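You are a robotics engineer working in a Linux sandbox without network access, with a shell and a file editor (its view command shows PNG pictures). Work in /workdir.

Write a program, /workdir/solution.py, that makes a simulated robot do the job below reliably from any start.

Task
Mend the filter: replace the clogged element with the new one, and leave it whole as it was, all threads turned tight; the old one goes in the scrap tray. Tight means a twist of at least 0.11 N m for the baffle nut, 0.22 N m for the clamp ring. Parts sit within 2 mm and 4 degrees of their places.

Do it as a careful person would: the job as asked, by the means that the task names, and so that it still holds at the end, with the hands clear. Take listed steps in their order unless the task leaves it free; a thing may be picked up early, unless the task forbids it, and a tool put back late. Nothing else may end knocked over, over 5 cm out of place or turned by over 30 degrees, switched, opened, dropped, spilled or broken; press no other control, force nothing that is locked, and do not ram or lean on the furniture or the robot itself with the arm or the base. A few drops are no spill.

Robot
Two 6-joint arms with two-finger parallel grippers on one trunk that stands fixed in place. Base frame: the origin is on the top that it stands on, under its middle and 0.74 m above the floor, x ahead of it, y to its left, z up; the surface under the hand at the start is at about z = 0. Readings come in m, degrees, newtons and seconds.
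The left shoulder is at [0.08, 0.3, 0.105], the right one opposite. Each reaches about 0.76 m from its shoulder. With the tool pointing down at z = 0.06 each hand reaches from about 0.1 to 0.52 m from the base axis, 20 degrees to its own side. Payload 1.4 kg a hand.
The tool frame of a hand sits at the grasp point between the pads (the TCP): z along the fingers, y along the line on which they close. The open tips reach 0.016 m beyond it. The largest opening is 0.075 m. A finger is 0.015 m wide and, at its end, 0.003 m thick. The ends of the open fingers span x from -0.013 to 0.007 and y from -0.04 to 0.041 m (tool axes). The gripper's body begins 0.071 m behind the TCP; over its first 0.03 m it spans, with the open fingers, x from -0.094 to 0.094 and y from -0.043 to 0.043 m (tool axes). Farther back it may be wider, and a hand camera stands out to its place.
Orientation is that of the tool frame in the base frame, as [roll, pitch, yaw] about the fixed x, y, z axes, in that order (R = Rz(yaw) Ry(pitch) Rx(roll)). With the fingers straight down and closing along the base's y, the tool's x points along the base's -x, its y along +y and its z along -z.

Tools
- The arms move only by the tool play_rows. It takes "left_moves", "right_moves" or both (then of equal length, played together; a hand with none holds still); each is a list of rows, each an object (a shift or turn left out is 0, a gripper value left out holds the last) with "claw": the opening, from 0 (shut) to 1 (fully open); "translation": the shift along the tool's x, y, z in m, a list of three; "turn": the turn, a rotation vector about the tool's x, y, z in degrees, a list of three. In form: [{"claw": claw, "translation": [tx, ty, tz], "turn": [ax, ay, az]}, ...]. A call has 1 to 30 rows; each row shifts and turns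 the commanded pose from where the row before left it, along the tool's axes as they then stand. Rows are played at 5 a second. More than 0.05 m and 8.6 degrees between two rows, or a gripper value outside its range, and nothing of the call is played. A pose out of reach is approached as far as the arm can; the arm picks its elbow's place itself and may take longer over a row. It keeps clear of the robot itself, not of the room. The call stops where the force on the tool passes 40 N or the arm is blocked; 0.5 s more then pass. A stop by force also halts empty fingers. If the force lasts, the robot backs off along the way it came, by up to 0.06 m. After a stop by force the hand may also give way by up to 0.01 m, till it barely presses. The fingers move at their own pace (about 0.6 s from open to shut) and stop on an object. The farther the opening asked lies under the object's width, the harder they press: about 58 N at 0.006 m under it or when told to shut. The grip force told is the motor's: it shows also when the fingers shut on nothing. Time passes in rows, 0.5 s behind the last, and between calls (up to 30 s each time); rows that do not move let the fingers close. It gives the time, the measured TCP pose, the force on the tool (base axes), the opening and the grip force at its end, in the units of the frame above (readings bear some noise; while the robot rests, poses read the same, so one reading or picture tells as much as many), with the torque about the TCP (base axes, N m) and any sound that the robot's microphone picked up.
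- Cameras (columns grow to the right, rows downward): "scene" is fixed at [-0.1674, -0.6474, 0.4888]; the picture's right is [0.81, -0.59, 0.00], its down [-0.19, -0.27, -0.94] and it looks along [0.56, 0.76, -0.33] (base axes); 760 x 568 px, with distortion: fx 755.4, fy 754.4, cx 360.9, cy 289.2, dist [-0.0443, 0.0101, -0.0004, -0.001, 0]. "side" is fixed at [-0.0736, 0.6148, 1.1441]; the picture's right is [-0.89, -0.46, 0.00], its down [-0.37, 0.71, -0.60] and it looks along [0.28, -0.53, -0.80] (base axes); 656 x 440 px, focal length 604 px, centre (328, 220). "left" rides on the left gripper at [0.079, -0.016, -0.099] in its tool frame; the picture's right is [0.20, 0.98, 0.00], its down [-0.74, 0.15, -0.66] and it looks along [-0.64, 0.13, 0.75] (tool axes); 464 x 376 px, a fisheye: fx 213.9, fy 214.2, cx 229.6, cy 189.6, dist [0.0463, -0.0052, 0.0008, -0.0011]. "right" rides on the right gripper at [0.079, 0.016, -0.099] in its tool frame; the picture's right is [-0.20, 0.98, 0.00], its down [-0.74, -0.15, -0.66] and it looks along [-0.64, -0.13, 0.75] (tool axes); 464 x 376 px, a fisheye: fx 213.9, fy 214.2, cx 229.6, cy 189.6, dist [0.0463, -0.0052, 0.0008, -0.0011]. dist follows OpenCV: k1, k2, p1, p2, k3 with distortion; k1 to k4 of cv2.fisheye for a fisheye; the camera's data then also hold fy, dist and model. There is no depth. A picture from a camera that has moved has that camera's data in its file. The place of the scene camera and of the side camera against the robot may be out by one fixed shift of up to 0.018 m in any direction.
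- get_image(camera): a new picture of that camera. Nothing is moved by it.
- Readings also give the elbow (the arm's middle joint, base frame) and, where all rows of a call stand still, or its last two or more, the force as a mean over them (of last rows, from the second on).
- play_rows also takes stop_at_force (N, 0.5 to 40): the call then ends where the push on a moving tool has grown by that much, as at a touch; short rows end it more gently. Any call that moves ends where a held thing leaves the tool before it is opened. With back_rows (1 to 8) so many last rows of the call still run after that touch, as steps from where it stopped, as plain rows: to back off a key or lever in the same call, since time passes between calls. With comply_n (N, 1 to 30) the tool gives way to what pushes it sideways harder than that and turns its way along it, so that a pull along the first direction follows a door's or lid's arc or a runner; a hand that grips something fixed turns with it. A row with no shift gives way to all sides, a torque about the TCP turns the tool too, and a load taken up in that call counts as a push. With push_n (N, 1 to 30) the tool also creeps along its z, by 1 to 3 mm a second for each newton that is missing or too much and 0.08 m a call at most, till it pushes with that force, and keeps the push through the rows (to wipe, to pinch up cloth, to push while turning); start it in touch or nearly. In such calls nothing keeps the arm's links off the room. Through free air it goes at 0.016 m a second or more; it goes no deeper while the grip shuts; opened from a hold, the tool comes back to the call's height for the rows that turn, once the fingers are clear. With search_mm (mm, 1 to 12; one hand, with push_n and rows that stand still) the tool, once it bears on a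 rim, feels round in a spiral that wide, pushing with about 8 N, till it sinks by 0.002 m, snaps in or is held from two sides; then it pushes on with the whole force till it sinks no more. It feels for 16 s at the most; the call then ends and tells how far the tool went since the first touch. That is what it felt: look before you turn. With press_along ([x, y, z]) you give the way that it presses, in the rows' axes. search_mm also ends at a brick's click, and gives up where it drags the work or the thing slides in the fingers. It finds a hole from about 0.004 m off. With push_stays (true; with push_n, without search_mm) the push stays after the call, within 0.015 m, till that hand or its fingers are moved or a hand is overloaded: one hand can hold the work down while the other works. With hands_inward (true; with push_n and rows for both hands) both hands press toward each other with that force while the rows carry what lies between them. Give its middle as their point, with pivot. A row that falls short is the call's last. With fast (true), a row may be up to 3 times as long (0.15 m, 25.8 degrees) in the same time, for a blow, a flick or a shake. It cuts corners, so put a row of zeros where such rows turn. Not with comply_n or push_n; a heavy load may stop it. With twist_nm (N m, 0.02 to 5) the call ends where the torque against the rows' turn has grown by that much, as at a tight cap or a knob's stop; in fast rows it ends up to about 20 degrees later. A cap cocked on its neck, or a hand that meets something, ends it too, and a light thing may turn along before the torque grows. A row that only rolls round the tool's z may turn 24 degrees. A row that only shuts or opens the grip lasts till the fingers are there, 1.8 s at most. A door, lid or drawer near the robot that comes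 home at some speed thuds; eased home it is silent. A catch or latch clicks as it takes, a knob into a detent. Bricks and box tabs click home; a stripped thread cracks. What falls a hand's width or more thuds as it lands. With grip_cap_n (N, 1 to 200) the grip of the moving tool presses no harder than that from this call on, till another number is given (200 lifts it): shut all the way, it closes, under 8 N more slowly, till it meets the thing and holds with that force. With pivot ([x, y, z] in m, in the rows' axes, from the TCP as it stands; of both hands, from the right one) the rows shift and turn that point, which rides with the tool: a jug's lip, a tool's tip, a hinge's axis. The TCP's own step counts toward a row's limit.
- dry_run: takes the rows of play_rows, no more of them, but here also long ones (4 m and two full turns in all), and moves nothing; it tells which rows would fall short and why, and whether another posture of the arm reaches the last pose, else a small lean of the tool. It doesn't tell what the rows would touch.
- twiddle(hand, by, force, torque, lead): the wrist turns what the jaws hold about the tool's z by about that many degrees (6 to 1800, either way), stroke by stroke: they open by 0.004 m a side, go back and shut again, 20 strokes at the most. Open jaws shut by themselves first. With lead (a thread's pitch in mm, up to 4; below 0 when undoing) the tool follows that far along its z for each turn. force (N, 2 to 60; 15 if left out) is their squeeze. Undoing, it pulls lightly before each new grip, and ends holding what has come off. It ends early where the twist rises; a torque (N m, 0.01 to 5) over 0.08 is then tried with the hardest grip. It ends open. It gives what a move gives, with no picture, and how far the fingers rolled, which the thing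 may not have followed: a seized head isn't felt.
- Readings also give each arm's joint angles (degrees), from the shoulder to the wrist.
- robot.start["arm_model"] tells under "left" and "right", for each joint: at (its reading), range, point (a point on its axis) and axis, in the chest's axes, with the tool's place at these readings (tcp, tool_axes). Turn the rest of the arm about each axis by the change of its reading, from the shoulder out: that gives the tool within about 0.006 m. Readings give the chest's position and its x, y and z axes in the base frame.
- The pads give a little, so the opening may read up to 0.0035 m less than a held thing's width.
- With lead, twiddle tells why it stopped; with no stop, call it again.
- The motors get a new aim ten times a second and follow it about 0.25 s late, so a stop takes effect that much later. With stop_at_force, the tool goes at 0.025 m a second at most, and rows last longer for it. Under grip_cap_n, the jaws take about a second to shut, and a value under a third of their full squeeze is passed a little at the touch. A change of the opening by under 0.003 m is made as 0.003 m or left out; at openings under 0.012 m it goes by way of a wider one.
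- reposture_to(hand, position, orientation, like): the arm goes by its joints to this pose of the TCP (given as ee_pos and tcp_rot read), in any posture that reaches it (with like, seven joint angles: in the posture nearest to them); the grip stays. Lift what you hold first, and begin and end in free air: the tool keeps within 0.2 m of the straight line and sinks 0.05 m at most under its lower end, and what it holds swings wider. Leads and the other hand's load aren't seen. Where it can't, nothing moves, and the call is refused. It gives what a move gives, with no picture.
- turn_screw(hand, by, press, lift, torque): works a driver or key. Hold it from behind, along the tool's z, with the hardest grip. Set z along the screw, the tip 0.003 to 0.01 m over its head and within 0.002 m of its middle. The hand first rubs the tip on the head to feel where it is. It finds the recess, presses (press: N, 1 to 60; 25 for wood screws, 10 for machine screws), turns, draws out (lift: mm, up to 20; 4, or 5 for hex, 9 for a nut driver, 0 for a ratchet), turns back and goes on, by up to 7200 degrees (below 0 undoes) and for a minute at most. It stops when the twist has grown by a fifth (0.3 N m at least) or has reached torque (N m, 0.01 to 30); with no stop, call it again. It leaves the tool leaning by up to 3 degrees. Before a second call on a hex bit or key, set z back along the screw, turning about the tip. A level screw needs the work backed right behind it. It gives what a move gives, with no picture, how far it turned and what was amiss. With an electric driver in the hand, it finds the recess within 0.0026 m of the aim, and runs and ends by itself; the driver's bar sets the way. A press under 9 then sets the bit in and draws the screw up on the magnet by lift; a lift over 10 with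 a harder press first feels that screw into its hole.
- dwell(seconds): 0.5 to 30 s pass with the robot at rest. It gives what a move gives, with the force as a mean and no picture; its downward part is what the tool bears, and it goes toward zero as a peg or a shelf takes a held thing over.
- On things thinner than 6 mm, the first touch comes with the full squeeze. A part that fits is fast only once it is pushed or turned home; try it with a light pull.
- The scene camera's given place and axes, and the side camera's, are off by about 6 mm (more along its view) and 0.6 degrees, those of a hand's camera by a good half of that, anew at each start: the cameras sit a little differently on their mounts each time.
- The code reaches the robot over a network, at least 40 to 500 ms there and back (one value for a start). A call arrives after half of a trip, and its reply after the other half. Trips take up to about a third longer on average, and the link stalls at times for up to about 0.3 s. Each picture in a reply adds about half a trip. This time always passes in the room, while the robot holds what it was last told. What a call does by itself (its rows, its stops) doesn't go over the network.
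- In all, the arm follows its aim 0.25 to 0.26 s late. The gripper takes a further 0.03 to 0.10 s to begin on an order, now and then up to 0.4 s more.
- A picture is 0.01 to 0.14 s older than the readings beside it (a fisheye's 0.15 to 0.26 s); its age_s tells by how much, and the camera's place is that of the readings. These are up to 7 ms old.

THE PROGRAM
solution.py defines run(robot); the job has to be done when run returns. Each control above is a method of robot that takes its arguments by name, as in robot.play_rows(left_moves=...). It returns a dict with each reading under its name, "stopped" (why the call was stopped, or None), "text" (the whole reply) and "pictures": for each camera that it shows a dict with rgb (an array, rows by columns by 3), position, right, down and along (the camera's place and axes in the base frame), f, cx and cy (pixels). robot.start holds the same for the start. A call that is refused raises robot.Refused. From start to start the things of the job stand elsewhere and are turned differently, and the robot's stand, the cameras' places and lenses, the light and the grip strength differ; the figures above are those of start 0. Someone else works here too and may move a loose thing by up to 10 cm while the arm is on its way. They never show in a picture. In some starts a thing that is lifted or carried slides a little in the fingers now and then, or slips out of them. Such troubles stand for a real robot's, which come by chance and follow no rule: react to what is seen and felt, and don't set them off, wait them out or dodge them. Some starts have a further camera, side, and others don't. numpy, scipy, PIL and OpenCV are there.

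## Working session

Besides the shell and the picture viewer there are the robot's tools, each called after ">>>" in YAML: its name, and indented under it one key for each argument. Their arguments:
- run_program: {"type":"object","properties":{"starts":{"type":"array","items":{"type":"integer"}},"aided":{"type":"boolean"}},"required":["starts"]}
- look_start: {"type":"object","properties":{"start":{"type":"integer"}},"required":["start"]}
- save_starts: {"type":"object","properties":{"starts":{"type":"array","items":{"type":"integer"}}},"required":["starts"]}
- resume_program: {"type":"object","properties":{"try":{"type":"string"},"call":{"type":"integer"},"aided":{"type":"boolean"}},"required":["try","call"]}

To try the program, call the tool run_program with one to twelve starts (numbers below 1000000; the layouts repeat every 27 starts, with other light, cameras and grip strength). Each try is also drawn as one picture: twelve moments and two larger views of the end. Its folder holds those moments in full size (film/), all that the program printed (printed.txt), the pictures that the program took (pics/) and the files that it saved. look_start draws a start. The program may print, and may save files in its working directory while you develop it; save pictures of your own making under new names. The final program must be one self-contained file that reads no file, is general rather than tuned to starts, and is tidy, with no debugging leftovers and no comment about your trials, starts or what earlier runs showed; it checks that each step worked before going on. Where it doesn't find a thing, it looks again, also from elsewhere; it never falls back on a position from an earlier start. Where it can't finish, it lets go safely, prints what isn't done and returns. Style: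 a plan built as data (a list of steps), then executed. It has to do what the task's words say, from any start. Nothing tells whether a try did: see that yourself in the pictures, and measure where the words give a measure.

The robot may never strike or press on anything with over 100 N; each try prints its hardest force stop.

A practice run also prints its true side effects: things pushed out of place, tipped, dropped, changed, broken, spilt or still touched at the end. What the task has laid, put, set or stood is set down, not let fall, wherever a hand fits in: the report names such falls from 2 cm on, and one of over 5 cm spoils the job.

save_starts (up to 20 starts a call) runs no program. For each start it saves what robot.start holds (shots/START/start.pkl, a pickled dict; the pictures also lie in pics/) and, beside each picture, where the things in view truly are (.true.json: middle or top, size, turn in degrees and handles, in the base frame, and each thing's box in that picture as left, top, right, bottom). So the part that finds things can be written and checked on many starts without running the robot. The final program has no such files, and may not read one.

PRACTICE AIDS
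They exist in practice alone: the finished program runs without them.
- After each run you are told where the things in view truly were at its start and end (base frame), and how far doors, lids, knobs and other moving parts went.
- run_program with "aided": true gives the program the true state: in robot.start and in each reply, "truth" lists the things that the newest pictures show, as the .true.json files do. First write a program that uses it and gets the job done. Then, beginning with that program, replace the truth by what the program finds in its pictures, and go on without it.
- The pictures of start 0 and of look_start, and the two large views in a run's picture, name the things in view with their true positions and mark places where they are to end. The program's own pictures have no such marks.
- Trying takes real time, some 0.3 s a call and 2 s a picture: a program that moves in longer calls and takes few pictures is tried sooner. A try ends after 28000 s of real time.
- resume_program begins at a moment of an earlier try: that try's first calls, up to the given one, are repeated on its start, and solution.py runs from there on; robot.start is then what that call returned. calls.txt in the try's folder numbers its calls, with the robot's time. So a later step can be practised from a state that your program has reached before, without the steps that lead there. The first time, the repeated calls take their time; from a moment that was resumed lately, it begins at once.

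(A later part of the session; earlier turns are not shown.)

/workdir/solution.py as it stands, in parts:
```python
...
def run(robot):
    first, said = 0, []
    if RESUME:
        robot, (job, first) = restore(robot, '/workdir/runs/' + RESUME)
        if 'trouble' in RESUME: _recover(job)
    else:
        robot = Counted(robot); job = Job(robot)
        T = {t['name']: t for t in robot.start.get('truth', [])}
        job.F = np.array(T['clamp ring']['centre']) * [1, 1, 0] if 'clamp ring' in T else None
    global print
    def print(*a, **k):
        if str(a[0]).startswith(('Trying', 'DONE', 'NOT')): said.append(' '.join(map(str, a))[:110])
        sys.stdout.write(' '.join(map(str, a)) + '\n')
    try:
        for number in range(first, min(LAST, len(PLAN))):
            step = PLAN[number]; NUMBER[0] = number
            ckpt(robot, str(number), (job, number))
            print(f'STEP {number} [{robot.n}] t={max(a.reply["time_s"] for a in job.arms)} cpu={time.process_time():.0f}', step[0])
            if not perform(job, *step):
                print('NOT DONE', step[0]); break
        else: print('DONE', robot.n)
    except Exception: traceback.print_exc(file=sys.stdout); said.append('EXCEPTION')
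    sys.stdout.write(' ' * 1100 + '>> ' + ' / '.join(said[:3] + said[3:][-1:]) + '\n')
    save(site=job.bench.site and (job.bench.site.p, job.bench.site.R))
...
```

>>> run_program:
  starts: [0,11,12,14,15,16,17,18,19,20,21,22]
  aided: true

```text
start 0: the program ran to its end; ended at 1140 s after 543 calls; force stops 0; side effects: none; picture: runs/026_start0/film.png
truly, at the start (base frame, m): new element middle [0.388, -0.193, 0.018], turned 177.0 degrees; filter bowl middle [0.26, -0.05, 0.098], turned -90.0 degrees; baffle nut middle [0.26, -0.05, 0.098], turned -90.0 degrees; clamp ring middle [0.26, -0.05, 0.057], turned -90.0 degrees; clogged element middle [0.26, -0.05, 0.072], turned -90.0 degrees; scrap top [0.177, 0.148, 0.004], turned -95.0 degrees; scrap tray middle [0.177, 0.148, 0.015], turned -95.0 degrees; filter leaflet middle [0.589, -0.05, 0.234], turned -90.0 degrees
truly, at the end (base frame, m): new element middle [0.26, -0.05, 0.072], turned -149.0 degrees; filter bowl middle [0.26, -0.05, 0.098], turned -90.0 degrees; baffle nut middle [0.26, -0.05, 0.098], turned -68.0 degrees; clamp ring middle [0.26, -0.05, 0.057], turned -55.0 degrees; clogged element middle [0.178, 0.151, 0.022], turned -48.0 degrees; scrap top [0.177, 0.148, 0.004], turned -95.0 degrees; scrap tray middle [0.177, 0.148, 0.015], turned -95.0 degrees; filter leaflet middle [0.589, -0.05, 0.234], turned -90.0 degrees
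f [-2.8, 1.2, -12.7
STEP 9 [332] t=675.7 cpu=16 tighten the baffle nut
STEP 10 [412] t=895.2 cpu=18 see that the baffle nut is down
  [414] measure right baffle nut 0.0975 -> 0.09806 err [0.   0.   0.06] share 0.82
STEP 11 [414] t=896.3 cpu=18 put the bowl back
  [417] approach bowl [118.8 -20.8  47.9] . -> (right [118.8 -20.8  49.9] tilt 166@76) lean 14 q [ 79. -10. 111.  60.  87.   2.]
  [419] trace -> [118.8 -20.4  47.4] bowl err [-0.87  1.3   0.43] share 1.00
  [422] trace -> [117.9 -21.4  48.7] bowl err [-1.81  0.35  1.69] share 0.97
  [430] carry right goal[256. -23.  98.] -> 0 
  [432] refit right -> . hold [2.6 0.3 1.7] lean 12.4 share 1.00 true [2.  0.9 3. ] tilt 0
  [437] feel right 0.146 0 -> None at [  0.2   0.5 141.2]
  [439] feel right 0.098 0 -> None at [ 0.2 -0.2 99.1]
  [446] measure right bowl 0.098 -> 0.09911 err [0.   0.   1.11] share 0.56
STEP 12 [446] t=945.8 cpu=21 have the clamp ring round the bowl
  [448] measure right clamp ring 0.063 -> 0.06343 err [0.   0.   0.43] share 0.98
STEP 13 [448] t=947.2 cpu=21 start the clamp ring on its thread
  [468] pull False rise 0.9 f [0.8, 4.2, -10.8
STEP 14 [469] t=984.4 cpu=21 tighten the clamp ring
STEP 15 [539] t=1132.9 cpu=23 see that the clamp ring is down
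  [541] measure right clamp ring 0.057 -> 0.05675 err [ 0.    0.   -0.25] share 1.00
STEP 16 [541] t=1134.0 cpu=23 take the hands clear
DONE 543
                                                                                                                                                                                                                                                                                                                                                                                                                                                                                                                                                                                                                                                                                                                                                                                                                                                                                                                                                                                                                                                                                                                                            >> DONE 543

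start 11: the program ran to its end; ended at 1504 s after 765 calls; force stops 0; side effects: af bowl is still touched; picture: runs/026_start11/film.png
truly, at the start (base frame, m): new element middle [0.227, -0.166, 0.018], turned 146.0 degrees; filter bowl middle [0.26, -0.05, 0.098], turned -90.0 degrees; baffle nut middle [0.26, -0.05, 0.098], turned -90.0 degrees; clamp ring middle [0.26, -0.05, 0.057], turned -90.0 degrees; clogged element middle [0.26, -0.05, 0.072], turned -90.0 degrees; scrap top [0.362, 0.213, 0.004], turned -102.0 degrees; scrap tray middle [0.362, 0.213, 0.015], turned -102.0 degrees; filter leaflet middle [0.589, -0.05, 0.234], turned -90.0 degrees
truly, at the end (base frame, m): new element middle [0.26, -0.05, 0.072], turned 168.0 degrees; filter bowl middle [0.261, -0.05, 0.099], turned -104.0 degrees; baffle nut middle [0.26, -0.05, 0.098], turned -18.0 degrees; clamp ring middle [0.26, -0.05, 0.063], turned -71.0 degrees; clogged element middle [0.358, 0.214, 0.022], turned -46.0 degrees; scrap top [0.362, 0.213, 0.004], turned -102.0 degrees; scrap tray middle [0.362, 0.213, 0.015], turned -102.0 degrees; filter leaflet middle [0.589, -0.05, 0.234], turned -90.0 degrees
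-> False [402.87  74.9 ] bowl None true [248.58 -50.81  98.  ] share 0.24 nofix | clamp ring None true [248.58 -50.81  63.  ] share 0.24 nofix
  [681] examine -> False [718.11 225.5 ] bowl None true [248.58 -50.81  98.  ] share 0.21 nofix | clamp ring None true [248.58 -50.81  63.  ] share 0.21 nofix
  [697] examine -> False [718.37 370.  ] bowl None true [248.58 -50.81  98.  ] share 0.22 nofix | clamp ring None true [248.58 -50.81  63.  ] share 0.22 nofix
  [705] examine -> False [349.33 650.62] bowl None true [248.58 -50.81  98.  ] share 0.35 nofix | clamp ring None true [248.58 -50.81  63.  ] share 0.35 nofix
  [727] examine -> False [ 761.56 -266.14] bowl None true [248.58 -50.81  98.  ] share 0.35 nofix | clamp ring None true [248.58 -50.81  63.  ] share 0.35 nofix
  [741] examine -> False [261.84  94.88] bowl None true [248.58 -50.81  98.  ] share 0.41 | clamp ring None true [248.58 -50.81  63.  ] share 0.41
  [757] examine -> False [317.8   40.24] bowl None true [248.58 -50.81  98.  ] share 0.41 | clamp ring None true [248.58 -50.81  63.  ] share 0.41
Trying to put the bowl back: the right arm fell short of its aim.
NOT DONE put the bowl back
                                                                                                                                                                                                                                                                                                                                                                                                                                                                                                                                                                                                                                                                                                                                                                                                                                                                                                                                                                                                                                                                                                                                            >>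 Trying to put the bowl back: the bowl doesn't sit in its place. / Trying to put the bowl back: the right arm fell short of its aim. / Trying to put the bowl back: the right arm fell short of its aim. / NOT DONE put the bowl back

start 12: the program ran to its end; ended at 713 s after 311 calls; force stops 0; side effects: none; picture: runs/026_start12/film.png
truly, at the start (base frame, m): new element middle [0.228, -0.22, 0.018], turned -16.0 degrees; filter bowl middle [0.26, -0.1, 0.098], turned -90.0 degrees; baffle nut middle [0.26, -0.1, 0.098], turned -90.0 degrees; clamp ring middle [0.26, -0.1, 0.057], turned -90.0 degrees; clogged element middle [0.26, -0.1, 0.072], turned -90.0 degrees; scrap top [0.187, 0.15, 0.004], turned -63.0 degrees; filter leaflet middle [0.589, -0.1, 0.234], turned -90.0 degrees; scrap tray middle [0.187, 0.15, 0.015], turned -63.0 degrees
truly, at the end (base frame, m): new element middle [0.26, -0.1, 0.072], turned 31.0 degrees; filter bowl middle [0.122, -0.064, 0.047], turned -61.0 degrees; baffle nut middle [0.383, -0.235, 0.008], turned -100.0 degrees; clamp ring middle [0.122, -0.063, 0.01], turned -49.0 degrees; clogged element middle [0.191, 0.144, 0.022], turned -73.0 degrees; scrap top [0.187, 0.15, 0.004], turned -63.0 degrees; scrap tray middle [0.187, 0.15, 0.015], turned -63.0 degrees; filter leaflet middle [0.589, -0.1, 0.234], turned -90.0 degrees
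] trace -> [ 218.5 -220.9   19. ] new element err [-1.72 -0.33  0.99] share 1.00
  [280] trace -> [ 218.6 -220.9   18.8] new element err [-1.69 -0.37  0.78] share 1.00
  [288] carry right goal[ 252. -101.   72.] -> 0 
  [290] refit right -> . hold [ 3.9  0.1 10.7] lean 12.8 share 1.00 true [ 2.9 -0.4 11.9] tilt 1
  [295] feel right 0.113 0 -> None at [  0.5   0.9 110.9]
  [297] feel right 0.072 0 -> None at [-0.2  0.2 73.3]
  [301] measure right new element 0.072 -> 0.07214 err [0.   0.   0.14] share 0.93
STEP 8 [301] t=668.0 cpu=15 start the baffle nut on its thread
Trying to start the baffle nut on its thread: no hand can get at the baffle nut.
Trying to start the baffle nut on its thread: no hand can get at the baffle nut.
Trying to start the baffle nut on its thread: no hand can get at the baffle nut.
Trying to start the baffle nut on its thread: no hand can get at the baffle nut.
Trying to start the baffle nut on its thread: no hand can get at the baffle nut.
Trying to start the baffle nut on its thread: no hand can get at the baffle nut.
NOT DONE start the baffle nut on its thread
                                                                                                                                                                                                                                                                                                                                                                                                                                                                                                                                                                                                                                                                                                                                                                                                                                                                                                                                                                                                                                                                                                                                            >>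 Trying to start the baffle nut on its thread: no hand can get at the baffle nut. / Trying to start the baffle nut on its thread: no hand can get at the baffle nut. / Trying to start the baffle nut on its thread: no hand can get at the baffle nut. / NOT DONE start the baffle nut on its thread

start 14: the program ran to its end; ended at 1149 s after 537 calls; force stops 0; side effects: none; picture: runs/026_start14/film.png
truly, at the start (base frame, m): new element middle [0.259, -0.147, 0.018], turned 137.0 degrees; filter bowl middle [0.16, 0.0, 0.098], turned -90.0 degrees; baffle nut middle [0.16, 0.0, 0.098], turned -90.0 degrees; clamp ring middle [0.16, 0.0, 0.057], turned -90.0 degrees; clogged element middle [0.16, 0.0, 0.072], turned -90.0 degrees; scrap top [0.257, 0.254, 0.004], turned -115.0 degrees; scrap tray middle [0.257, 0.254, 0.015], turned -115.0 degrees; filter leaflet middle [0.481, -0.001, 0.234], turned -91.0 degrees
truly, at the end (base frame, m): new element middle [0.159, 0.0, 0.072], turned -97.0 degrees; filter bowl middle [0.16, 0.0, 0.098], turned -94.0 degrees; baffle nut middle [0.16, 0.0, 0.098], turned -69.0 degrees; clamp ring middle [0.16, 0.0, 0.057], turned -58.0 degrees; clogged element middle [0.257, 0.251, 0.022], turned 1.0 degrees; scrap top [0.257, 0.254, 0.004], turned -115.0 degrees; scrap tray middle [0.257, 0.254, 0.015], turned -115.0 degrees; filter leaflet middle [0.481, -0.001, 0.234], turned -91.0 degrees
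324] t=670.1 cpu=16 tighten the baffle nut
STEP 10 [402] t=889.3 cpu=18 see that the baffle nut is down
  [404] measure right baffle nut 0.0975 -> 0.09745 err [ 0.    0.   -0.55] share 0.85
STEP 11 [404] t=890.5 cpu=18 put the bowl back
  [408] approach bowl [ 268.8 -360.5   45.5] . -> (right [ 268.8 -360.5   47.5] tilt 166@-9) lean 14 q [ -9.  -9. 112.  65.  87.  -0.]
  [410] trace -> [ 267.  -358.1   45.4] bowl err [-3.77 -4.98 -1.6 ] share 0.98 nofix
  [413] trace -> [ 267.9 -358.8   46.5] bowl err [-2.87 -5.73 -0.46] share 0.88 nofix
  [422] carry right goal[139. -23.  98.] -> 0 
  [424] refit right -> . hold [ 2.2 -0.1  3.4] lean 14.6 share 0.97 true [1.7 2.1 3.5] tilt 1
  [429] feel right 0.146 0 -> None at [ -0.9  -1.9 142.8]
  [431] feel right 0.098 0 -> None at [-0.7 -1.1 99.4]
  [438] measure right bowl 0.098 -> 0.09812 err [0.   0.   0.12] share 0.58
STEP 12 [438] t=948.9 cpu=21 have the clamp ring round the bowl
  [440] measure right clamp ring 0.063 -> 0.06393 err [0.   0.   0.93] share 1.00
STEP 13 [440] t=950.7 cpu=21 start the clamp ring on its thread
  [460] pull False rise 0.9 f [-0.8, 5.6, -13.5
STEP 14 [461] t=987.6 cpu=21 tighten the clamp ring
STEP 15 [533] t=1141.1 cpu=22 see that the clamp ring is down
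  [535] measure right clamp ring 0.057 -> 0.05873 err [0.   0.   1.73] share 0.97
STEP 16 [535] t=1142.2 cpu=23 take the hands clear
DONE 537
                                                                                                                                                                                                                                                                                                                                                                                                                                                                                                                                                                                                                                                                                                                                                                                                                                                                                                                                                                                                                                                                                                                                            >> DONE 537

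start 15: the program did not end by itself; ended at 3716 s after 2107 calls; force stops 0; side effects: none; picture: runs/026_start15/film.png
truly, at the start (base frame, m): new element middle [0.172, -0.125, 0.018], turned -122.0 degrees; filter bowl middle [0.26, 0.0, 0.098], turned -90.0 degrees; baffle nut middle [0.26, 0.0, 0.098], turned -90.0 degrees; clamp ring middle [0.26, 0.0, 0.057], turned -90.0 degrees; clogged element middle [0.26, 0.0, 0.072], turned -90.0 degrees; scrap top [0.249, 0.193, 0.004], turned -128.0 degrees; scrap tray middle [0.249, 0.193, 0.015], turned -128.0 degrees; filter leaflet middle [0.589, 0.0, 0.234], turned -90.0 degrees
truly, at the end (base frame, m): new element middle [0.26, 0.0, 0.072], turned -167.0 degrees; filter bowl middle [0.259, 0.0, 0.098], turned -88.0 degrees; baffle nut middle [0.26, 0.0, 0.098], turned -74.0 degrees; clamp ring middle [0.26, 0.0, 0.063], turned -45.0 degrees; clogged element middle [0.249, 0.194, 0.022], turned -62.0 degrees; scrap top [0.249, 0.193, 0.004], turned -128.0 degrees; scrap tray middle [0.249, 0.193, 0.015], turned -128.0 degrees; filter leaflet middle [0.589, 0.0, 0.234], turned -90.0 degrees
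 ] share 0.15 nofix
  [1806] examine -> False [ 755.28 -255.39] bowl None true [254.86  11.49  98.  ] share 0.11 nofix | clamp ring None true [255.86  11.49  63.  ] share 0.11 nofix
  [1828] examine -> False [395.93 236.58] bowl None true [254.86  11.49  98.  ] share 0.26 nofix | clamp ring None true [255.86  11.49  63.  ] share 0.26 nofix
  [1853] examine -> False [446.33 227.47] bowl None true [254.86  11.49  98.  ] share 0.16 nofix | clamp ring None true [255.86  11.49  63.  ] share 0.16 nofix
  [1865] examine -> False [129.23 730.42] bowl None true [254.86  11.49  98.  ] share 0.16 nofix | clamp ring None true [255.86  11.49  63.  ] share 0.16 nofix
  [1887] examine -> False [ 287.62 -173.24] bowl None true [254.86  11.49  98.  ] share 0.16 nofix | clamp ring None true [255.86  11.49  63.  ] share 0.16 nofix
  [1907] examine -> False [ 338.94 -115.6 ] bowl None true [254.86  11.49  98.  ] share 0.24 nofix | clamp ring None true [255.86  11.49  63.  ] share 0.24 nofix
  [1927] examine -> False [409.23 -90.55] bowl None true [254.86  11.49  98.  ] share 0.17 nofix | clamp ring None true [255.86  11.49  63.  ] share 0.17 nofix
  [1955] examine -> False [ 391.73 -220.26] bowl None true [254.86  11.49  98.  ] share 0.24 nofix | clamp ring None true [255.86  11.49  63.  ] share 0.24 nofix
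Trying to put the bowl back: the bowl and the clamp ring is nowhere to be seen.
  [1975] examine -> False [ 98.87 143.36] bowl None true [254.86  11.49  98.  ] share 0.30 | clamp ring None true [255.86  11.49  63.  ] share 0.30
  [1991] examine -> False [383.69 684.87] bowl None true [254.86  11.49  98.  ] share 0.30 nofix | clamp ring None true [255.86  11.49  63.  ] share 0.30 nofix
  [1999] examine -> False [298.64 686.81] bowl None true [254.86  11.49  98.  ] share 0.30 nofix | clamp ring None true [255.86  11.49  63.  ] share 0.30 nofix
  [2019] examine -> False [351.07 204.4 ] bowl None true [254.86  11.49  98.  ] share 0.25 nofix | clamp ring None true [255.86  11.49  63.  ] share 0.25 nofix
  [2037] examine -> False [ 725.04 -285.87] bowl None true [254.86  11.49  98.  ] share 0.25 nofix | clamp ring None true [255.86  11.49  63.  ] share 0.25 nofix
  [2061] examine -> False [ 369.11 -175.26] bowl None true [254.86  11.49  98.  ] share 0.09 nofix | clamp ring None true [255.86  11.49  63.  ] share 0.09 nofix
  [2091] examine -> False [269.55 206.5 ] bowl None true [254.86  11.49  98.  ] share 0.25 nofix | clamp ring None true [255.86  11.49  63.  ] share 0.25 nofix

start 16: the program ran to its end; ended at 1356 s after 676 calls; force stops 0; side effects: none; picture: runs/026_start16/film.png
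truly, at the start (base frame, m): new element middle [0.172, 0.129, 0.018], turned 85.0 degrees; filter bowl middle [0.26, 0.05, 0.098], turned -90.0 degrees; baffle nut middle [0.26, 0.05, 0.098], turned -90.0 degrees; clamp ring middle [0.26, 0.05, 0.057], turned -90.0 degrees; clogged element middle [0.26, 0.05, 0.072], turned -90.0 degrees; scrap top [0.256, 0.331, 0.004], turned -101.0 degrees; scrap tray middle [0.256, 0.331, 0.015], turned -101.0 degrees; filter leaflet middle [0.589, 0.05, 0.234], turned -90.0 degrees
truly, at the end (base frame, m): new element middle [0.259, 0.05, 0.072], turned 101.0 degrees; filter bowl middle [0.26, 0.05, 0.098], turned -98.0 degrees; baffle nut middle [0.26, 0.05, 0.098], turned -28.0 degrees; clamp ring middle [0.26, 0.05, 0.063], turned -59.0 degrees; clogged element middle [0.251, 0.334, 0.022], turned 2.0 degrees; scrap top [0.256, 0.331, 0.004], turned -101.0 degrees; scrap tray middle [0.256, 0.331, 0.015], turned -101.0 degrees
ue [245.39  52.42  98.  ] share 0.17 | clamp ring [245.3  52.6  64. ] tilt 7@138 err [-0.11  0.16  1.02] share 0.17
  [614] examine -> False [ 354.27 -148.37] bowl None true [245.39  52.42  98.  ] share 0.17 nofix | clamp ring [245.3  52.6  64. ] tilt 7@138 err [-0.11  0.16  1.02] share 0.17 nofix
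  [638] examine -> False [ 396.01 -108.95] bowl None true [245.39  52.42  98.  ] share 0.17 nofix | clamp ring [245.3  52.6  64. ] tilt 7@138 err [-0.11  0.16  1.02] share 0.17 nofix
Trying to put the bowl back: the left arm fell short of its aim.
Trying to put the bowl back: the left arm fell short of its aim.
Trying to put the bowl back: the left arm fell short of its aim.
  [661] examine -> False [83.06 85.57] bowl None true [245.39  52.42  98.  ] share 0.16 | clamp ring [245.3  52.6  64. ] tilt 7@138 err [-0.11  0.16  1.02] share 0.16
Trying to put the bowl back: the left arm fell short of its aim.
  [674] examine -> False [103.28  74.54] bowl None true [245.39  52.42  98.  ] share 0.16 | clamp ring [245.3  52.6  64. ] tilt 7@138 err [-0.11  0.16  1.02] share 0.16
Trying to put the bowl back: the left arm fell short of its aim.
NOT DONE put the bowl back
                                                                                                                                                                                                                                                                                                                                                                                                                                                                                                                                                                                                                                                                                                                                                                                                                                                                                                                                                                                                                                                                                                                                            >>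 Trying to put the bowl back: the bowl doesn't sit in its place. / Trying to put the bowl back: the left arm fell short of its aim. / Trying to put the bowl back: the left arm fell short of its aim. / NOT DONE put the bowl back

start 17: the program ran to its end; ended at 367 s after 208 calls; force stops 0; side effects: af ring is still touched; picture: runs/026_start17/film.png
truly, at the start (base frame, m): new element middle [0.073, -0.113, 0.018], turned 178.0 degrees; filter bowl middle [0.26, 0.0, 0.098], turned -90.0 degrees; baffle nut middle [0.26, 0.0, 0.098], turned -90.0 degrees; clamp ring middle [0.26, 0.0, 0.057], turned -90.0 degrees; clogged element middle [0.26, 0.0, 0.072], turned -90.0 degrees; scrap top [0.321, 0.176, 0.004], turned -101.0 degrees; scrap tray middle [0.321, 0.176, 0.015], turned -101.0 degrees; filter leaflet middle [0.589, 0.0, 0.234], turned -90.0 degrees
truly, at the end (base frame, m): new element middle [0.073, -0.113, 0.018], turned 178.0 degrees; filter bowl middle [0.26, 0.0, 0.098], turned -62.0 degrees; baffle nut middle [0.26, 0.0, 0.098], turned -90.0 degrees; clamp ring middle [0.26, 0.0, 0.063], turned -11.0 degrees; clogged element middle [0.26, 0.0, 0.072], turned -90.0 degrees; scrap top [0.321, 0.176, 0.004], turned -101.0 degrees; scrap tray middle [0.321, 0.176, 0.015], turned -101.0 degrees; filter leaflet middle [0.589, 0.0, 0.234], turned -90.0 degrees
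row 13 (right hand): the held thing left the tool; the commanded pose is now the measured one).
  [160] !! stopped in row 13 (right hand): the held thing left the tool; the commanded pose is now the measured one {} o 0.0
Trying to undo the clamp ring: the right arm was held up (stopped in row 13 (right hand): the held thing left the tool; the commanded pose is now the measured one).
  [178] !! stopped in row 11 (right hand): the held thing left the tool; the commanded pose is now the measured one {} o 0.0031
Trying to undo the clamp ring: the right arm was held up (stopped in row 11 (right hand): the held thing left the tool; the commanded pose is now the measured one).
Trying to undo the clamp ring: a pose is out of the right arm's reach.
  [208] !! stopped in row 13 (right hand): the held thing left the tool; the commanded pose is now the measured one {} o 0.0
Trying to undo the clamp ring: the right arm was held up (stopped in row 13 (right hand): the held thing left the tool; the commanded pose is now the measured one).
NOT DONE undo the clamp ring
                                                                                                                                                                                                                                                                                                                                                                                                                                                                                                                                                                                                                                                                                                                                                                                                                                                                                                                                                                                                                                                                                                                                            >>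 Trying to undo the clamp ring: a pose is out of the right arm's reach. / Trying to undo the clamp ring: the right arm was held up (stopped in row 13 (right hand): the held thing left  / Trying to undo the clamp ring: the right arm was held up (stopped in row 13 (right hand): the held thing left  / NOT DONE undo the clamp ring

start 18: the program ran to its end; ended at 1428 s after 708 calls; force stops 0; side effects: af bowl is still touched; picture: runs/026_start18/film.png
truly, at the start (base frame, m): new element middle [0.254, -0.261, 0.018], turned -58.0 degrees; filter bowl middle [0.26, -0.1, 0.098], turned -90.0 degrees; baffle nut middle [0.26, -0.1, 0.098], turned -90.0 degrees; clamp ring middle [0.26, -0.1, 0.057], turned -90.0 degrees; clogged element middle [0.26, -0.1, 0.072], turned -90.0 degrees; scrap top [0.329, 0.112, 0.004], turned -108.0 degrees; scrap tray middle [0.329, 0.112, 0.015], turned -108.0 degrees; filter leaflet middle [0.589, -0.1, 0.234], turned -90.0 degrees
truly, at the end (base frame, m): new element middle [0.259, -0.1, 0.072], turned -4.0 degrees; filter bowl middle [0.262, -0.1, 0.099], turned -75.0 degrees; baffle nut middle [0.26, -0.1, 0.098], turned -67.0 degrees; clamp ring middle [0.26, -0.1, 0.063], turned -57.0 degrees; clogged element middle [0.328, 0.116, 0.022], turned -61.0 degrees; scrap top [0.329, 0.112, 0.004], turned -108.0 degrees; scrap tray middle [0.329, 0.112, 0.015], turned -108.0 degrees; filter leaflet middle [0.589, -0.1, 0.234], turned -90.0 degrees
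 arm fell short of its aim.
Trying to put the bowl back: the right arm fell short of its aim.
  [593] examine -> False [ 216.17 -126.44] bowl None true [ 239.99 -115.79   98.  ] share 0.17 | clamp ring [ 240.  -115.1   63.7] tilt 10@-102 err [-0.08 -0.35  0.71] share 0.17
  [611] examine -> False [419.62 -57.32] bowl None true [ 239.99 -115.79   98.  ] share 0.28 | clamp ring [ 240.  -115.1   63.7] tilt 10@-102 err [-0.08 -0.35  0.71] share 0.28
  [628] examine -> False [360.76 -33.02] bowl None true [ 240.04 -114.79   98.  ] share 0.27 | clamp ring [ 240.  -115.1   63.7] tilt 10@-102 err [-0.08 -0.35  0.71] share 0.27
  [652] examine -> False [ 383.81 -361.59] bowl None true [ 240.04 -114.79   98.  ] share 0.27 nofix | clamp ring [ 240.  -115.1   63.7] tilt 10@-102 err [-0.08 -0.35  0.71] share 0.27 nofix
  [672] examine -> False [ 324.76 -376.92] bowl None true [ 240.04 -114.79   98.  ] share 0.27 nofix | clamp ring [ 240.  -115.1   63.7] tilt 10@-102 err [-0.08 -0.35  0.71] share 0.27 nofix
Trying to put the bowl back: the right arm fell short of its aim.
Trying to put the bowl back: the right arm fell short of its aim.
NOT DONE put the bowl back
                                                                                                                                                                                                                                                                                                                                                                                                                                                                                                                                                                                                                                                                                                                                                                                                                                                                                                                                                                                                                                                                                                                                            >>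 Trying to put the bowl back: the bowl doesn't sit in its place. / Trying to put the bowl back: the right arm fell short of its aim. / Trying to put the bowl back: the right arm fell short of its aim. / NOT DONE put the bowl back

start 19: the program ran to its end; ended at 4225 s after 2386 calls; force stops 0; side effects: none; picture: runs/026_start19/film.png
truly, at the start (base frame, m): new element middle [0.188, -0.082, 0.018], turned -81.0 degrees; filter bowl middle [0.26, 0.0, 0.098], turned -90.0 degrees; baffle nut middle [0.26, 0.0, 0.098], turned -90.0 degrees; clamp ring middle [0.26, 0.0, 0.057], turned -90.0 degrees; clogged element middle [0.26, 0.0, 0.072], turned -90.0 degrees; scrap top [0.324, 0.229, 0.004], turned -98.0 degrees; scrap tray middle [0.324, 0.229, 0.015], turned -98.0 degrees; filter leaflet middle [0.589, 0.0, 0.234], turned -90.0 degrees
truly, at the end (base frame, m): new element middle [0.26, 0.0, 0.072], turned -82.0 degrees; filter bowl middle [0.26, 0.0, 0.098], turned -88.0 degrees; baffle nut middle [0.26, 0.0, 0.098], turned -84.0 degrees; clamp ring middle [0.26, 0.0, 0.063], turned -91.0 degrees; clogged element middle [0.322, 0.232, 0.022], turned -48.0 degrees; scrap top [0.324, 0.229, 0.004], turned -98.0 degrees; scrap tray middle [0.324, 0.229, 0.015], turned -98.0 degrees
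.97] share 0.21
  [2286] examine -> False [ 299.8  -184.96] bowl None true [244.94 -24.8   98.  ] share 0.21 nofix | clamp ring [244.4 -24.7  65. ] tilt 7@141 err [-0.52  0.15  1.97] share 0.21 nofix
  [2306] examine -> False [ 353.97 -130.94] bowl None true [244.94 -24.8   98.  ] share 0.11 | clamp ring [244.4 -24.7  65. ] tilt 7@141 err [-0.52  0.15  1.97] share 0.11
  [2320] examine -> False [680.77 364.92] bowl None true [244.94 -24.8   98.  ] share 0.11 nofix | clamp ring [244.4 -24.7  65. ] tilt 7@141 err [-0.52  0.15  1.97] share 0.11 nofix
  [2340] examine -> False [419.37 -97.55] bowl None true [244.94 -24.8   98.  ] share 0.16 nofix | clamp ring [244.4 -24.7  65. ] tilt 7@141 err [-0.52  0.15  1.97] share 0.16 nofix
  [2368] examine -> False [ 401.98 -236.15] bowl None true [244.94 -24.8   98.  ] share 0.20 nofix | clamp ring [244.4 -24.7  65. ] tilt 7@141 err [-0.52  0.15  1.97] share 0.20 nofix
  [2386] examine -> False [ 60.57 148.92] bowl None true [244.94 -24.8   98.  ] share 0.20 | clamp ring [244.4 -24.7  65. ] tilt 7@141 err [-0.52  0.15  1.97] share 0.20
Trying to put the bowl back: the bowl is nowhere to be seen.
NOT DONE put the bowl back
                                                                                                                                                                                                                                                                                                                                                                                                                                                                                                                                                                                                                                                                                                                                                                                                                                                                                                                                                                                                                                                                                                                                            >>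 Trying to put the bowl back: the bowl doesn't sit in its place. / Trying to put the bowl back: the bowl is nowhere to be seen. / Trying to put the bowl back: the bowl is nowhere to be seen. / NOT DONE put the bowl back

start 20: the program ran to its end; ended at 4386 s after 2197 calls; force stops 0; side effects: none; picture: runs/026_start20/film.png
truly, at the start (base frame, m): new element middle [0.301, -0.194, 0.018], turned 7.0 degrees; filter bowl middle [0.21, -0.05, 0.098], turned -90.0 degrees; baffle nut middle [0.21, -0.05, 0.098], turned -90.0 degrees; clamp ring middle [0.21, -0.05, 0.057], turned -90.0 degrees; clogged element middle [0.21, -0.05, 0.072], turned -90.0 degrees; scrap top [0.212, 0.191, 0.004], turned -108.0 degrees; filter leaflet middle [0.541, -0.05, 0.234], turned -89.0 degrees; scrap tray middle [0.212, 0.191, 0.015], turned -108.0 degrees
truly, at the end (base frame, m): new element middle [0.211, -0.05, 0.072], turned 52.0 degrees; filter bowl middle [0.21, -0.05, 0.098], turned -113.0 degrees; baffle nut middle [0.21, -0.05, 0.098], turned -71.0 degrees; clamp ring middle [0.21, -0.05, 0.063], turned -47.0 degrees; clogged element middle [0.212, 0.192, 0.022], turned -28.0 degrees; scrap top [0.212, 0.191, 0.004], turned -108.0 degrees; scrap tray middle [0.212, 0.191, 0.015], turned -108.0 degrees; filter leaflet middle [0.541, -0.05, 0.234], turned -89.0 degrees
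075] examine -> False [473.12 560.76] bowl None true [201.79 -82.56  98.  ] share 0.16 nofix | clamp ring [202.7 -77.2  72.6] tilt 120@-85 err [0.92 5.36 9.61] share 0.16 nofix
  [2097] examine -> False [529.39 593.43] bowl None true [201.79 -82.56  98.  ] share 0.16 nofix | clamp ring [202.7 -77.2  72.6] tilt 120@-85 err [0.92 5.36 9.61] share 0.16 nofix
  [2123] examine -> False [ 212.34 -273.22] bowl None true [201.79 -82.56  98.  ] share 0.16 nofix | clamp ring [202.7 -77.2  72.6] tilt 120@-85 err [0.92 5.36 9.61] share 0.16 nofix
  [2143] examine -> False [ 285.8  -246.12] bowl None true [201.79 -82.56  98.  ] share 0.07 nofix | clamp ring [202.7 -77.2  72.6] tilt 120@-85 err [0.92 5.36 9.61] share 0.07 nofix
  [2171] examine -> False [ 262.17 -378.39] bowl None true [201.79 -82.56  98.  ] share 0.07 nofix | clamp ring [202.7 -77.2  72.6] tilt 120@-85 err [0.92 5.36 9.61] share 0.07 nofix
  [2195] examine -> False [ 317.03 -360.27] bowl None true [201.79 -82.56  98.  ] share 0.07 nofix | clamp ring [202.7 -77.2  72.6] tilt 120@-85 err [0.92 5.36 9.61] share 0.07 nofix
Trying to put the bowl back: the bowl is nowhere to be seen.
NOT DONE put the bowl back
                                                                                                                                                                                                                                                                                                                                                                                                                                                                                                                                                                                                                                                                                                                                                                                                                                                                                                                                                                                                                                                                                                                                            >>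 Trying to put the bowl back: the bowl doesn't sit in its place. / Trying to put the bowl back: the bowl is nowhere to be seen. / Trying to put the bowl back: the bowl is nowhere to be seen. / NOT DONE put the bowl back

start 21: the program ran to its end; ended at 782 s after 393 calls; force stops 0; side effects: none; picture: runs/026_start21/film.png
truly, at the start (base frame, m): new element middle [0.207, -0.168, 0.018], turned 94.0 degrees; filter bowl middle [0.26, 0.0, 0.098], turned -90.0 degrees; baffle nut middle [0.26, 0.0, 0.098], turned -90.0 degrees; clamp ring middle [0.26, 0.0, 0.057], turned -90.0 degrees; clogged element middle [0.26, 0.0, 0.072], turned -90.0 degrees; scrap top [0.255, 0.262, 0.004], turned -74.0 degrees; scrap tray middle [0.255, 0.262, 0.015], turned -74.0 degrees; filter leaflet middle [0.589, 0.0, 0.234], turned -90.0 degrees
truly, at the end (base frame, m): new element middle [0.26, 0.0, 0.072], turned 129.0 degrees; filter bowl middle [0.129, -0.005, 0.047], turned -118.0 degrees; baffle nut middle [0.373, -0.234, 0.008], turned 150.0 degrees; clamp ring middle [0.129, -0.004, 0.01], turned -104.0 degrees; clogged element middle [0.257, 0.258, 0.022], turned -13.0 degrees; scrap top [0.255, 0.262, 0.004], turned -74.0 degrees; scrap tray middle [0.255, 0.262, 0.015], turned -74.0 degrees; filter leaflet middle [0.589, 0.0, 0.234], turned -90.0 degrees
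359] trace -> [ 190.4 -196.4   19.5] new element err [-1.15 -2.4   1.46] share 0.99
  [362] trace -> [ 190.4 -196.1   18.9] new element err [-1.2  -2.1   0.86] share 1.00
  [370] carry right goal[253. -29.  72.] -> 0 
  [372] refit right -> . hold [ 4.3 -0.   8.1] lean 14.3 share 1.00 true [3.7 0.1 8.5] tilt 0
  [377] feel right 0.113 0 -> None at [ -1.6  -0.6 112.7]
  [379] feel right 0.072 0 -> None at [ 0.2 -0.8 72.1]
  [383] measure right new element 0.072 -> 0.07163 err [ 0.    0.   -0.37] share 0.96
STEP 8 [383] t=739.7 cpu=15 start the baffle nut on its thread
Trying to start the baffle nut on its thread: no hand can get at the baffle nut.
Trying to start the baffle nut on its thread: no hand can get at the baffle nut.
Trying to start the baffle nut on its thread: no hand can get at the baffle nut.
Trying to start the baffle nut on its thread: no hand can get at the baffle nut.
Trying to start the baffle nut on its thread: no hand can get at the baffle nut.
Trying to start the baffle nut on its thread: no hand can get at the baffle nut.
NOT DONE start the baffle nut on its thread
                                                                                                                                                                                                                                                                                                                                                                                                                                                                                                                                                                                                                                                                                                                                                                                                                                                                                                                                                                                                                                                                                                                                            >>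 Trying to start the baffle nut on its thread: no hand can get at the baffle nut. / Trying to start the baffle nut on its thread: no hand can get at the baffle nut. / Trying to start the baffle nut on its thread: no hand can get at the baffle nut. / NOT DONE start the baffle nut on its thread

start 22: the program ran to its end; ended at 1127 s after 523 calls; force stops 0; side effects: none; picture: runs/026_start22/film.png
truly, at the start (base frame, m): new element middle [0.217, -0.105, 0.018], turned 116.0 degrees; filter bowl middle [0.26, 0.05, 0.098], turned -90.0 degrees; baffle nut middle [0.26, 0.05, 0.098], turned -90.0 degrees; clamp ring middle [0.26, 0.05, 0.057], turned -90.0 degrees; clogged element middle [0.26, 0.05, 0.072], turned -90.0 degrees; scrap top [0.297, 0.346, 0.004], turned -79.0 degrees; scrap tray middle [0.297, 0.346, 0.015], turned -79.0 degrees; filter leaflet middle [0.589, 0.05, 0.234], turned -90.0 degrees
truly, at the end (base frame, m): new element middle [0.26, 0.05, 0.072], turned -174.0 degrees; filter bowl middle [0.259, 0.05, 0.098], turned -90.0 degrees; baffle nut middle [0.26, 0.05, 0.098], turned -103.0 degrees; clamp ring middle [0.26, 0.05, 0.057], turned -78.0 degrees; clogged element middle [0.297, 0.339, 0.022], turned -27.0 degrees; scrap top [0.297, 0.346, 0.004], turned -79.0 degrees; scrap tray middle [0.297, 0.346, 0.015], turned -79.0 degrees; filter leaflet middle [0.589, 0.05, 0.234], turned -90.0 degrees
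e 0.1 f [-2.4, 2.7, -9.1
STEP 9 [323] t=663.0 cpu=16 tighten the baffle nut
STEP 10 [404] t=901.2 cpu=18 see that the baffle nut is down
  [406] measure left baffle nut 0.0975 -> 0.09879 err [0.   0.   0.79] share 1.00
STEP 11 [406] t=902.4 cpu=18 put the bowl back
  [409] approach bowl [116.1  27.3  49.1] . -> (left [116.1  27.3  51.1] tilt 166@-79) lean 14 q [ 76. -10. 113.  59.  90.  -0.]
  [411] trace -> [116.2  27.4  49.6] bowl err [-2.63 -0.87  2.6 ] share 0.97
  [414] trace -> [114.   27.9  50.5] bowl err [-4.84 -0.3   3.46] share 0.95
  [420] carry left goal[252.  10.  98.] -> 0 
  [422] refit left -> . hold [ 1.  -0.1  0.8] lean 13.1 share 1.00 true [-0.1 -1.   2.8] tilt 0
  [424] feel left 0.146 0 -> None at [  0.1   0.3 143. ]
  [426] feel left 0.098 0 -> None at [-0.7  0.2 99.6]
  [430] measure left bowl 0.098 -> 0.09852 err [-1.    0.05  0.52] share 0.56
STEP 12 [430] t=940.6 cpu=20 have the clamp ring round the bowl
  [432] measure left clamp ring 0.063 -> 0.06376 err [0.   0.   0.76] share 0.97
STEP 13 [432] t=942.0 cpu=21 start the clamp ring on its thread
  [451] pull False rise 1.8 f [-5.8, 4.4, -13.6
STEP 14 [452] t=978.6 cpu=21 tighten the clamp ring
STEP 15 [519] t=1119.4 cpu=22 see that the clamp ring is down
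  [521] measure left clamp ring 0.057 -> 0.0577 err [0.  0.  0.7] share 0.93
STEP 16 [521] t=1120.5 cpu=22 take the hands clear
DONE 523
                                                                                                                                                                                                                                                                                                                                                                                                                                                                                                                                                                                                                                                                                                                                                                                                                                                                                                                                                                                                                                                                                                                                            >> DONE 523
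```

```bash
cd /workdir && sed -i "s/' ' \* 1100/' ' * 2700/" dev/main.py; sed -n '/STEP 2/,$p' runs/026_start17/printed.txt | cut -c1-130 | head -14; grep -E '^1(2[4-9]|3[0-9]|4[0-5]) ' runs/026_start17/log.txt | cut -c1-150; for s in 12 21; do sed -n '/STEP 5/,/STEP 7/p' runs/026_start$s/printed.txt | cut -c1-150 | head -14; done
```

```text
STEP 2 [60] t=81.8 cpu=4 undo the clamp ring
  [125] pull False rise 1.8 f [-6.4, -3.8, -9.8
Trying to undo the clamp ring: a pose is out of the right arm's reach.
  [142] !! stopped in row 13 (right hand): the held thing left the tool; the commanded pose is now the measured one {} o 0.0
Trying to undo the clamp ring: the right arm was held up (stopped in row 13 (right hand): the held thing left the tool; the comman
  [160] !! stopped in row 13 (right hand): the held thing left the tool; the commanded pose is now the measured one {} o 0.0
Trying to undo the clamp ring: the right arm was held up (stopped in row 13 (right hand): the held thing left the tool; the comman
  [178] !! stopped in row 11 (right hand): the held thing left the tool; the commanded pose is now the measured one {} o 0.0031
Trying to undo the clamp ring: the right arm was held up (stopped in row 11 (right hand): the held thing left the tool; the comman
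Trying to undo the clamp ring: a pose is out of the right arm's reach.
  [208] !! stopped in row 13 (right hand): the held thing left the tool; the commanded pose is now the measured one {} o 0.0
Trying to undo the clamp ring: the right arm was held up (stopped in row 13 (right hand): the held thing left the tool; the comman
NOT DONE undo the clamp ring
                                                                                                                                  
124 t=227.8 r line<comes_off n=4 p=[0.2562, 0.009, 0.0765] o=0.0581 g=22.4 f=[-6.4, -3.8, -9.8] tq=[0.37, 0.17, -0.07]  
125 t=228.8 r line<comes_off n=2 p=[0.2575, 0.0088, 0.0761] o=0.0581 g=22.3 f=[1.9, 2.9, 1.4] tq=[-0.28, -0.12, 0.07]  
126 t=229.9 r swing_back<undo n=1 p=[0.2602, 0.0086, 0.0744] o=0.0751 g=0.2 f=[2.6, 1.2, 1.0] tq=[-0.01, 0.0, 0.01]  
127 t=233.6 r orbit<swing_back n=15 p=[0.251, 0.0095, 0.0834] o=0.0751 g=0.1 f=[2.3, 0.5, 1.1] tq=[-0.02, 0.02, 0.03]  
128 t=235.4 r grip<undo n=1 p=[0.2509, 0.0096, 0.0833] o=0.0578 g=23.1 f=[0.8, -0.3, 0.5] tq=[0.03, -0.02, 0.03]  
129 t=238.7 r orbit<stroke n=13 p=[0.2571, 0.0109, 0.0791] o=0.0578 g=23.0 f=[-2.4, -2.1, -1.3] tq=[0.01, -0.02, -0.06]  
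130 t=239.7 r recover<_noting_recover n=1 p=[0.2578, 0.0113, 0.0803] o=0.0748 g=0.0 f=[-2.2, -2.7, -1.0] tq=[0.01, -0.02, -0.01]  
131 t=242.4 r recover<_noting_recover n=10 p=[0.2655, 0.0123, 0.1557] o=0.0748 g=0.1 f=[-2.4, -1.4, -1.9] tq=[-0.07, 0.0, -0.02]  
132 t=243.8 l recover<_noting_recover n=4 p=[0.2559, 0.3357, 0.195] o=0.0751 g=0.0 f=[-0.3, 0.2, 0.6] tq=[0.02, -0.02, 0.02]  
134 t=248.2 r go<_dropping_go n=17 p=[0.2584, 0.0079, 0.0919] o=0.0748 g=0.1 f=[0.5, -0.2, -0.1] tq=[-0.05, -0.01, 0.02]  
137 t=252.0 r orbit<enter n=9 p=[0.2513, 0.0088, 0.0849] o=0.0748 g=0.1 f=[1.3, 0.8, -0.4] tq=[-0.01, 0.03, 0.04]  
140 t=254.8 r line<settle n=4 p=[0.2501, 0.0096, 0.0836] o=0.0748 g=0.2 f=[1.8, 1.5, 0.1] tq=[-0.01, 0.05, 0.09]  
141 t=256.5 r grip<undo n=1 p=[0.2511, 0.0097, 0.0836] o=0.0581 g=34.4 f=[1.5, -0.1, 1.4] tq=[0.01, 0.12, 0.07]  
142 t=260.9 r orbit<stroke n=13 p=[0.291, 0.0149, 0.0744] o=0.0 g=45.7 f=[0.4, -0.1, 1.3] tq=[0.0, -0.01, 0.01] stopped in row 13 (right hand): the he
143 t=261.9 r recover<_noting_recover n=1 p=[0.2914, 0.0147, 0.0744] o=0.0201 g=0.1 f=[-0.7, -0.2, 0.3] tq=[-0.01, 0.0, 0.0]  
145 t=265.4 r recover<_noting_recover n=10 p=[0.2923, 0.0143, 0.1476] o=0.0201 g=0.2 f=[1.7, 1.3, 1.6] tq=[-0.05, 0.02, -0.01]  
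STEP 5 [233] t=539.4 cpu=9 set the baffle nut aside
  [235] carry right goal[ 376. -235.    8.] -> 90 
  [237] refit right -> . hold [-0.6 -0.2  9.4] lean 1.6 share 0.94 true [-1.   1.2  9.4] tilt 1
  [243] trace -> [ 375.9 -234.     4.7] baffle nut err [ 0.68  1.59 -3.35] share 0.75
STEP 6 [243] t=556.6 cpu=10 put the clogged element in the scrap tray
  [248] approach clogged element [ 252.3 -100.6   72. ] . -> (left [ 252.3 -100.6   82. ] tilt 165@-63) lean 15 q [64. 38. 51. 74. 89. -1.]
  [262] carry left goal[181. 144.  22.] -> 0 
  [264] refit left -> . hold [2.3 0.4 6.2] lean 12.2 share 1.00 true [0.2 1.7 9.9] tilt 2
  [264] note_tray . 0.25 -> 0.6025 [178.7 149.9   0. ]
  [270] trace -> [182.2 143.1  23.3] clogged element err [-1.06 -0.33  1.34] share 1.00 nofix
STEP 7 [270] t=612.2 cpu=12 put the new element on the stem
STEP 5 [318] t=627.1 cpu=9 set the baffle nut aside
  [321] carry right goal[ 351. -274.    8.] -> 0 
  [323] refit right -> . hold [ 0.3 -0.3 11.5] lean -1.0 share 0.93 true [2.4 4.  8.4] tilt 1
  [329] trace -> [ 355.9 -271.7    4.9] baffle nut err [ 1.98 -3.06 -3.15] share 0.88 nofix
STEP 6 [329] t=647.8 cpu=10 put the clogged element in the scrap tray
  [334] approach clogged element [253.3 -29.   72. ] . -> (left [253.3 -29.   82. ] tilt 165@-60) lean 15 q [57. 13. 90. 58. 87.  1.]
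  [344] carry left goal[268. 233.  22.] -> 30 
  [346] refit left -> . hold [1.2 0.4 9.2] lean 14.5 share 1.00 true [ 3.8 -3.8  9.7] tilt 1
  [346] note_tray . 0.25 -> 0.676 [264.3 237.6   0. ]
  [352] trace -> [264.8 234.   23.1] clogged element err [0.96 5.24 1.15] share 1.00 nofix
STEP 7 [352] t=689.8 cpu=12 put the new element on the stem
```

```bash
cd /workdir && for s in 0 11 12 14 15 16 17 18 19 20 21 22; do echo "== $s: $(grep -E 'pull' runs/026_start$s/printed.txt | awk '{printf "%s %s %s | ", $3, $5, $NF}')"; grep -E '!!' runs/026_start$s/printed.txt | cut -c1-120 | head -3; done; sed -n '/STEP 6/,/STEP 7/p' runs/026_start21/printed.txt | cut -c1-200 | tail -12
```

```text
== 0: False 2.0 -4.9 | True 10.2 -1.9 | True 9.7 -1.1 | False 0.6 -12.7 | False 0.9 -10.8 | 
== 11: False 1.0 -14.0 | True 14.5 -2.5 | True 11.7 0.0 | False 1.0 -11.8 | 
== 12: False 0.9 -7.4 | True 8.9 -5.9 | True 13.0 -1.0 | 
== 14: False 0.6 -9.6 | True 8.4 -1.9 | True 13.2 -1.3 | False 1.0 -13.4 | False 0.9 -13.5 | 
== 15: False 1.5 -9.4 | True 16.7 -1.0 | True 13.7 -1.4 | False 0.2 -8.8 | 
  [284] !! stopped in row 8 (right hand): the held thing left the tool; the commanded pose is now the measured one {} o 
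  [313] !! stopped in row 5 (right hand): the held thing left the tool; the commanded pose is now the measured one {} o 
== 16: False 0.8 -10.0 | True 11.1 -0.3 | False 0.7 -12.2 | True 11.2 -1.0 | False 1.2 -11.6 | 
== 17: False 1.8 -9.8 | 
  [142] !! stopped in row 13 (right hand): the held thing left the tool; the commanded pose is now the measured one {} o
  [160] !! stopped in row 13 (right hand): the held thing left the tool; the commanded pose is now the measured one {} o
  [178] !! stopped in row 11 (right hand): the held thing left the tool; the commanded pose is now the measured one {} o
== 18: False 1.0 -13.1 | True 12.3 -1.3 | True 13.0 -0.1 | False 0.9 -14.4 | 
== 19: False 0.9 -10.7 | True 12.2 -2.0 | False 0.9 -7.7 | False 0.6 -5.9 | True 12.8 -1.5 | False 1.2 -7.5 | 
== 20: False 0.7 -12.9 | True 10.9 -1.9 | True 14.7 -1.3 | False 1.4 -16.1 | 
== 21: False 1.2 -11.6 | False 1.7 -10.3 | True 12.1 -1.0 | False 0.7 -5.9 | True 9.4 -1.6 | 
== 22: False 0.6 -13.6 | True 12.0 -1.5 | True 13.1 -1.7 | False 0.1 -9.1 | False 1.8 -13.6 | 
STEP 6 [329] t=647.8 cpu=10 put the clogged element in the scrap tray
  [334] approach clogged element [253.3 -29.   72. ] . -> (left [253.3 -29.   82. ] tilt 165@-60) lean 15 q [57. 13. 90. 58. 87.  1.]
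  [344] carry left goal[268. 233.  22.] -> 30 
  [346] refit left -> . hold [1.2 0.4 9.2] lean 14.5 share 1.00 true [ 3.8 -3.8  9.7] tilt 1
  [346] note_tray . 0.25 -> 0.676 [264.3 237.6   0. ]
  [352] trace -> [264.8 234.   23.1] clogged element err [0.96 5.24 1.15] share 1.00 nofix
STEP 7 [352] t=689.8 cpu=12 put the new element on the stem
```

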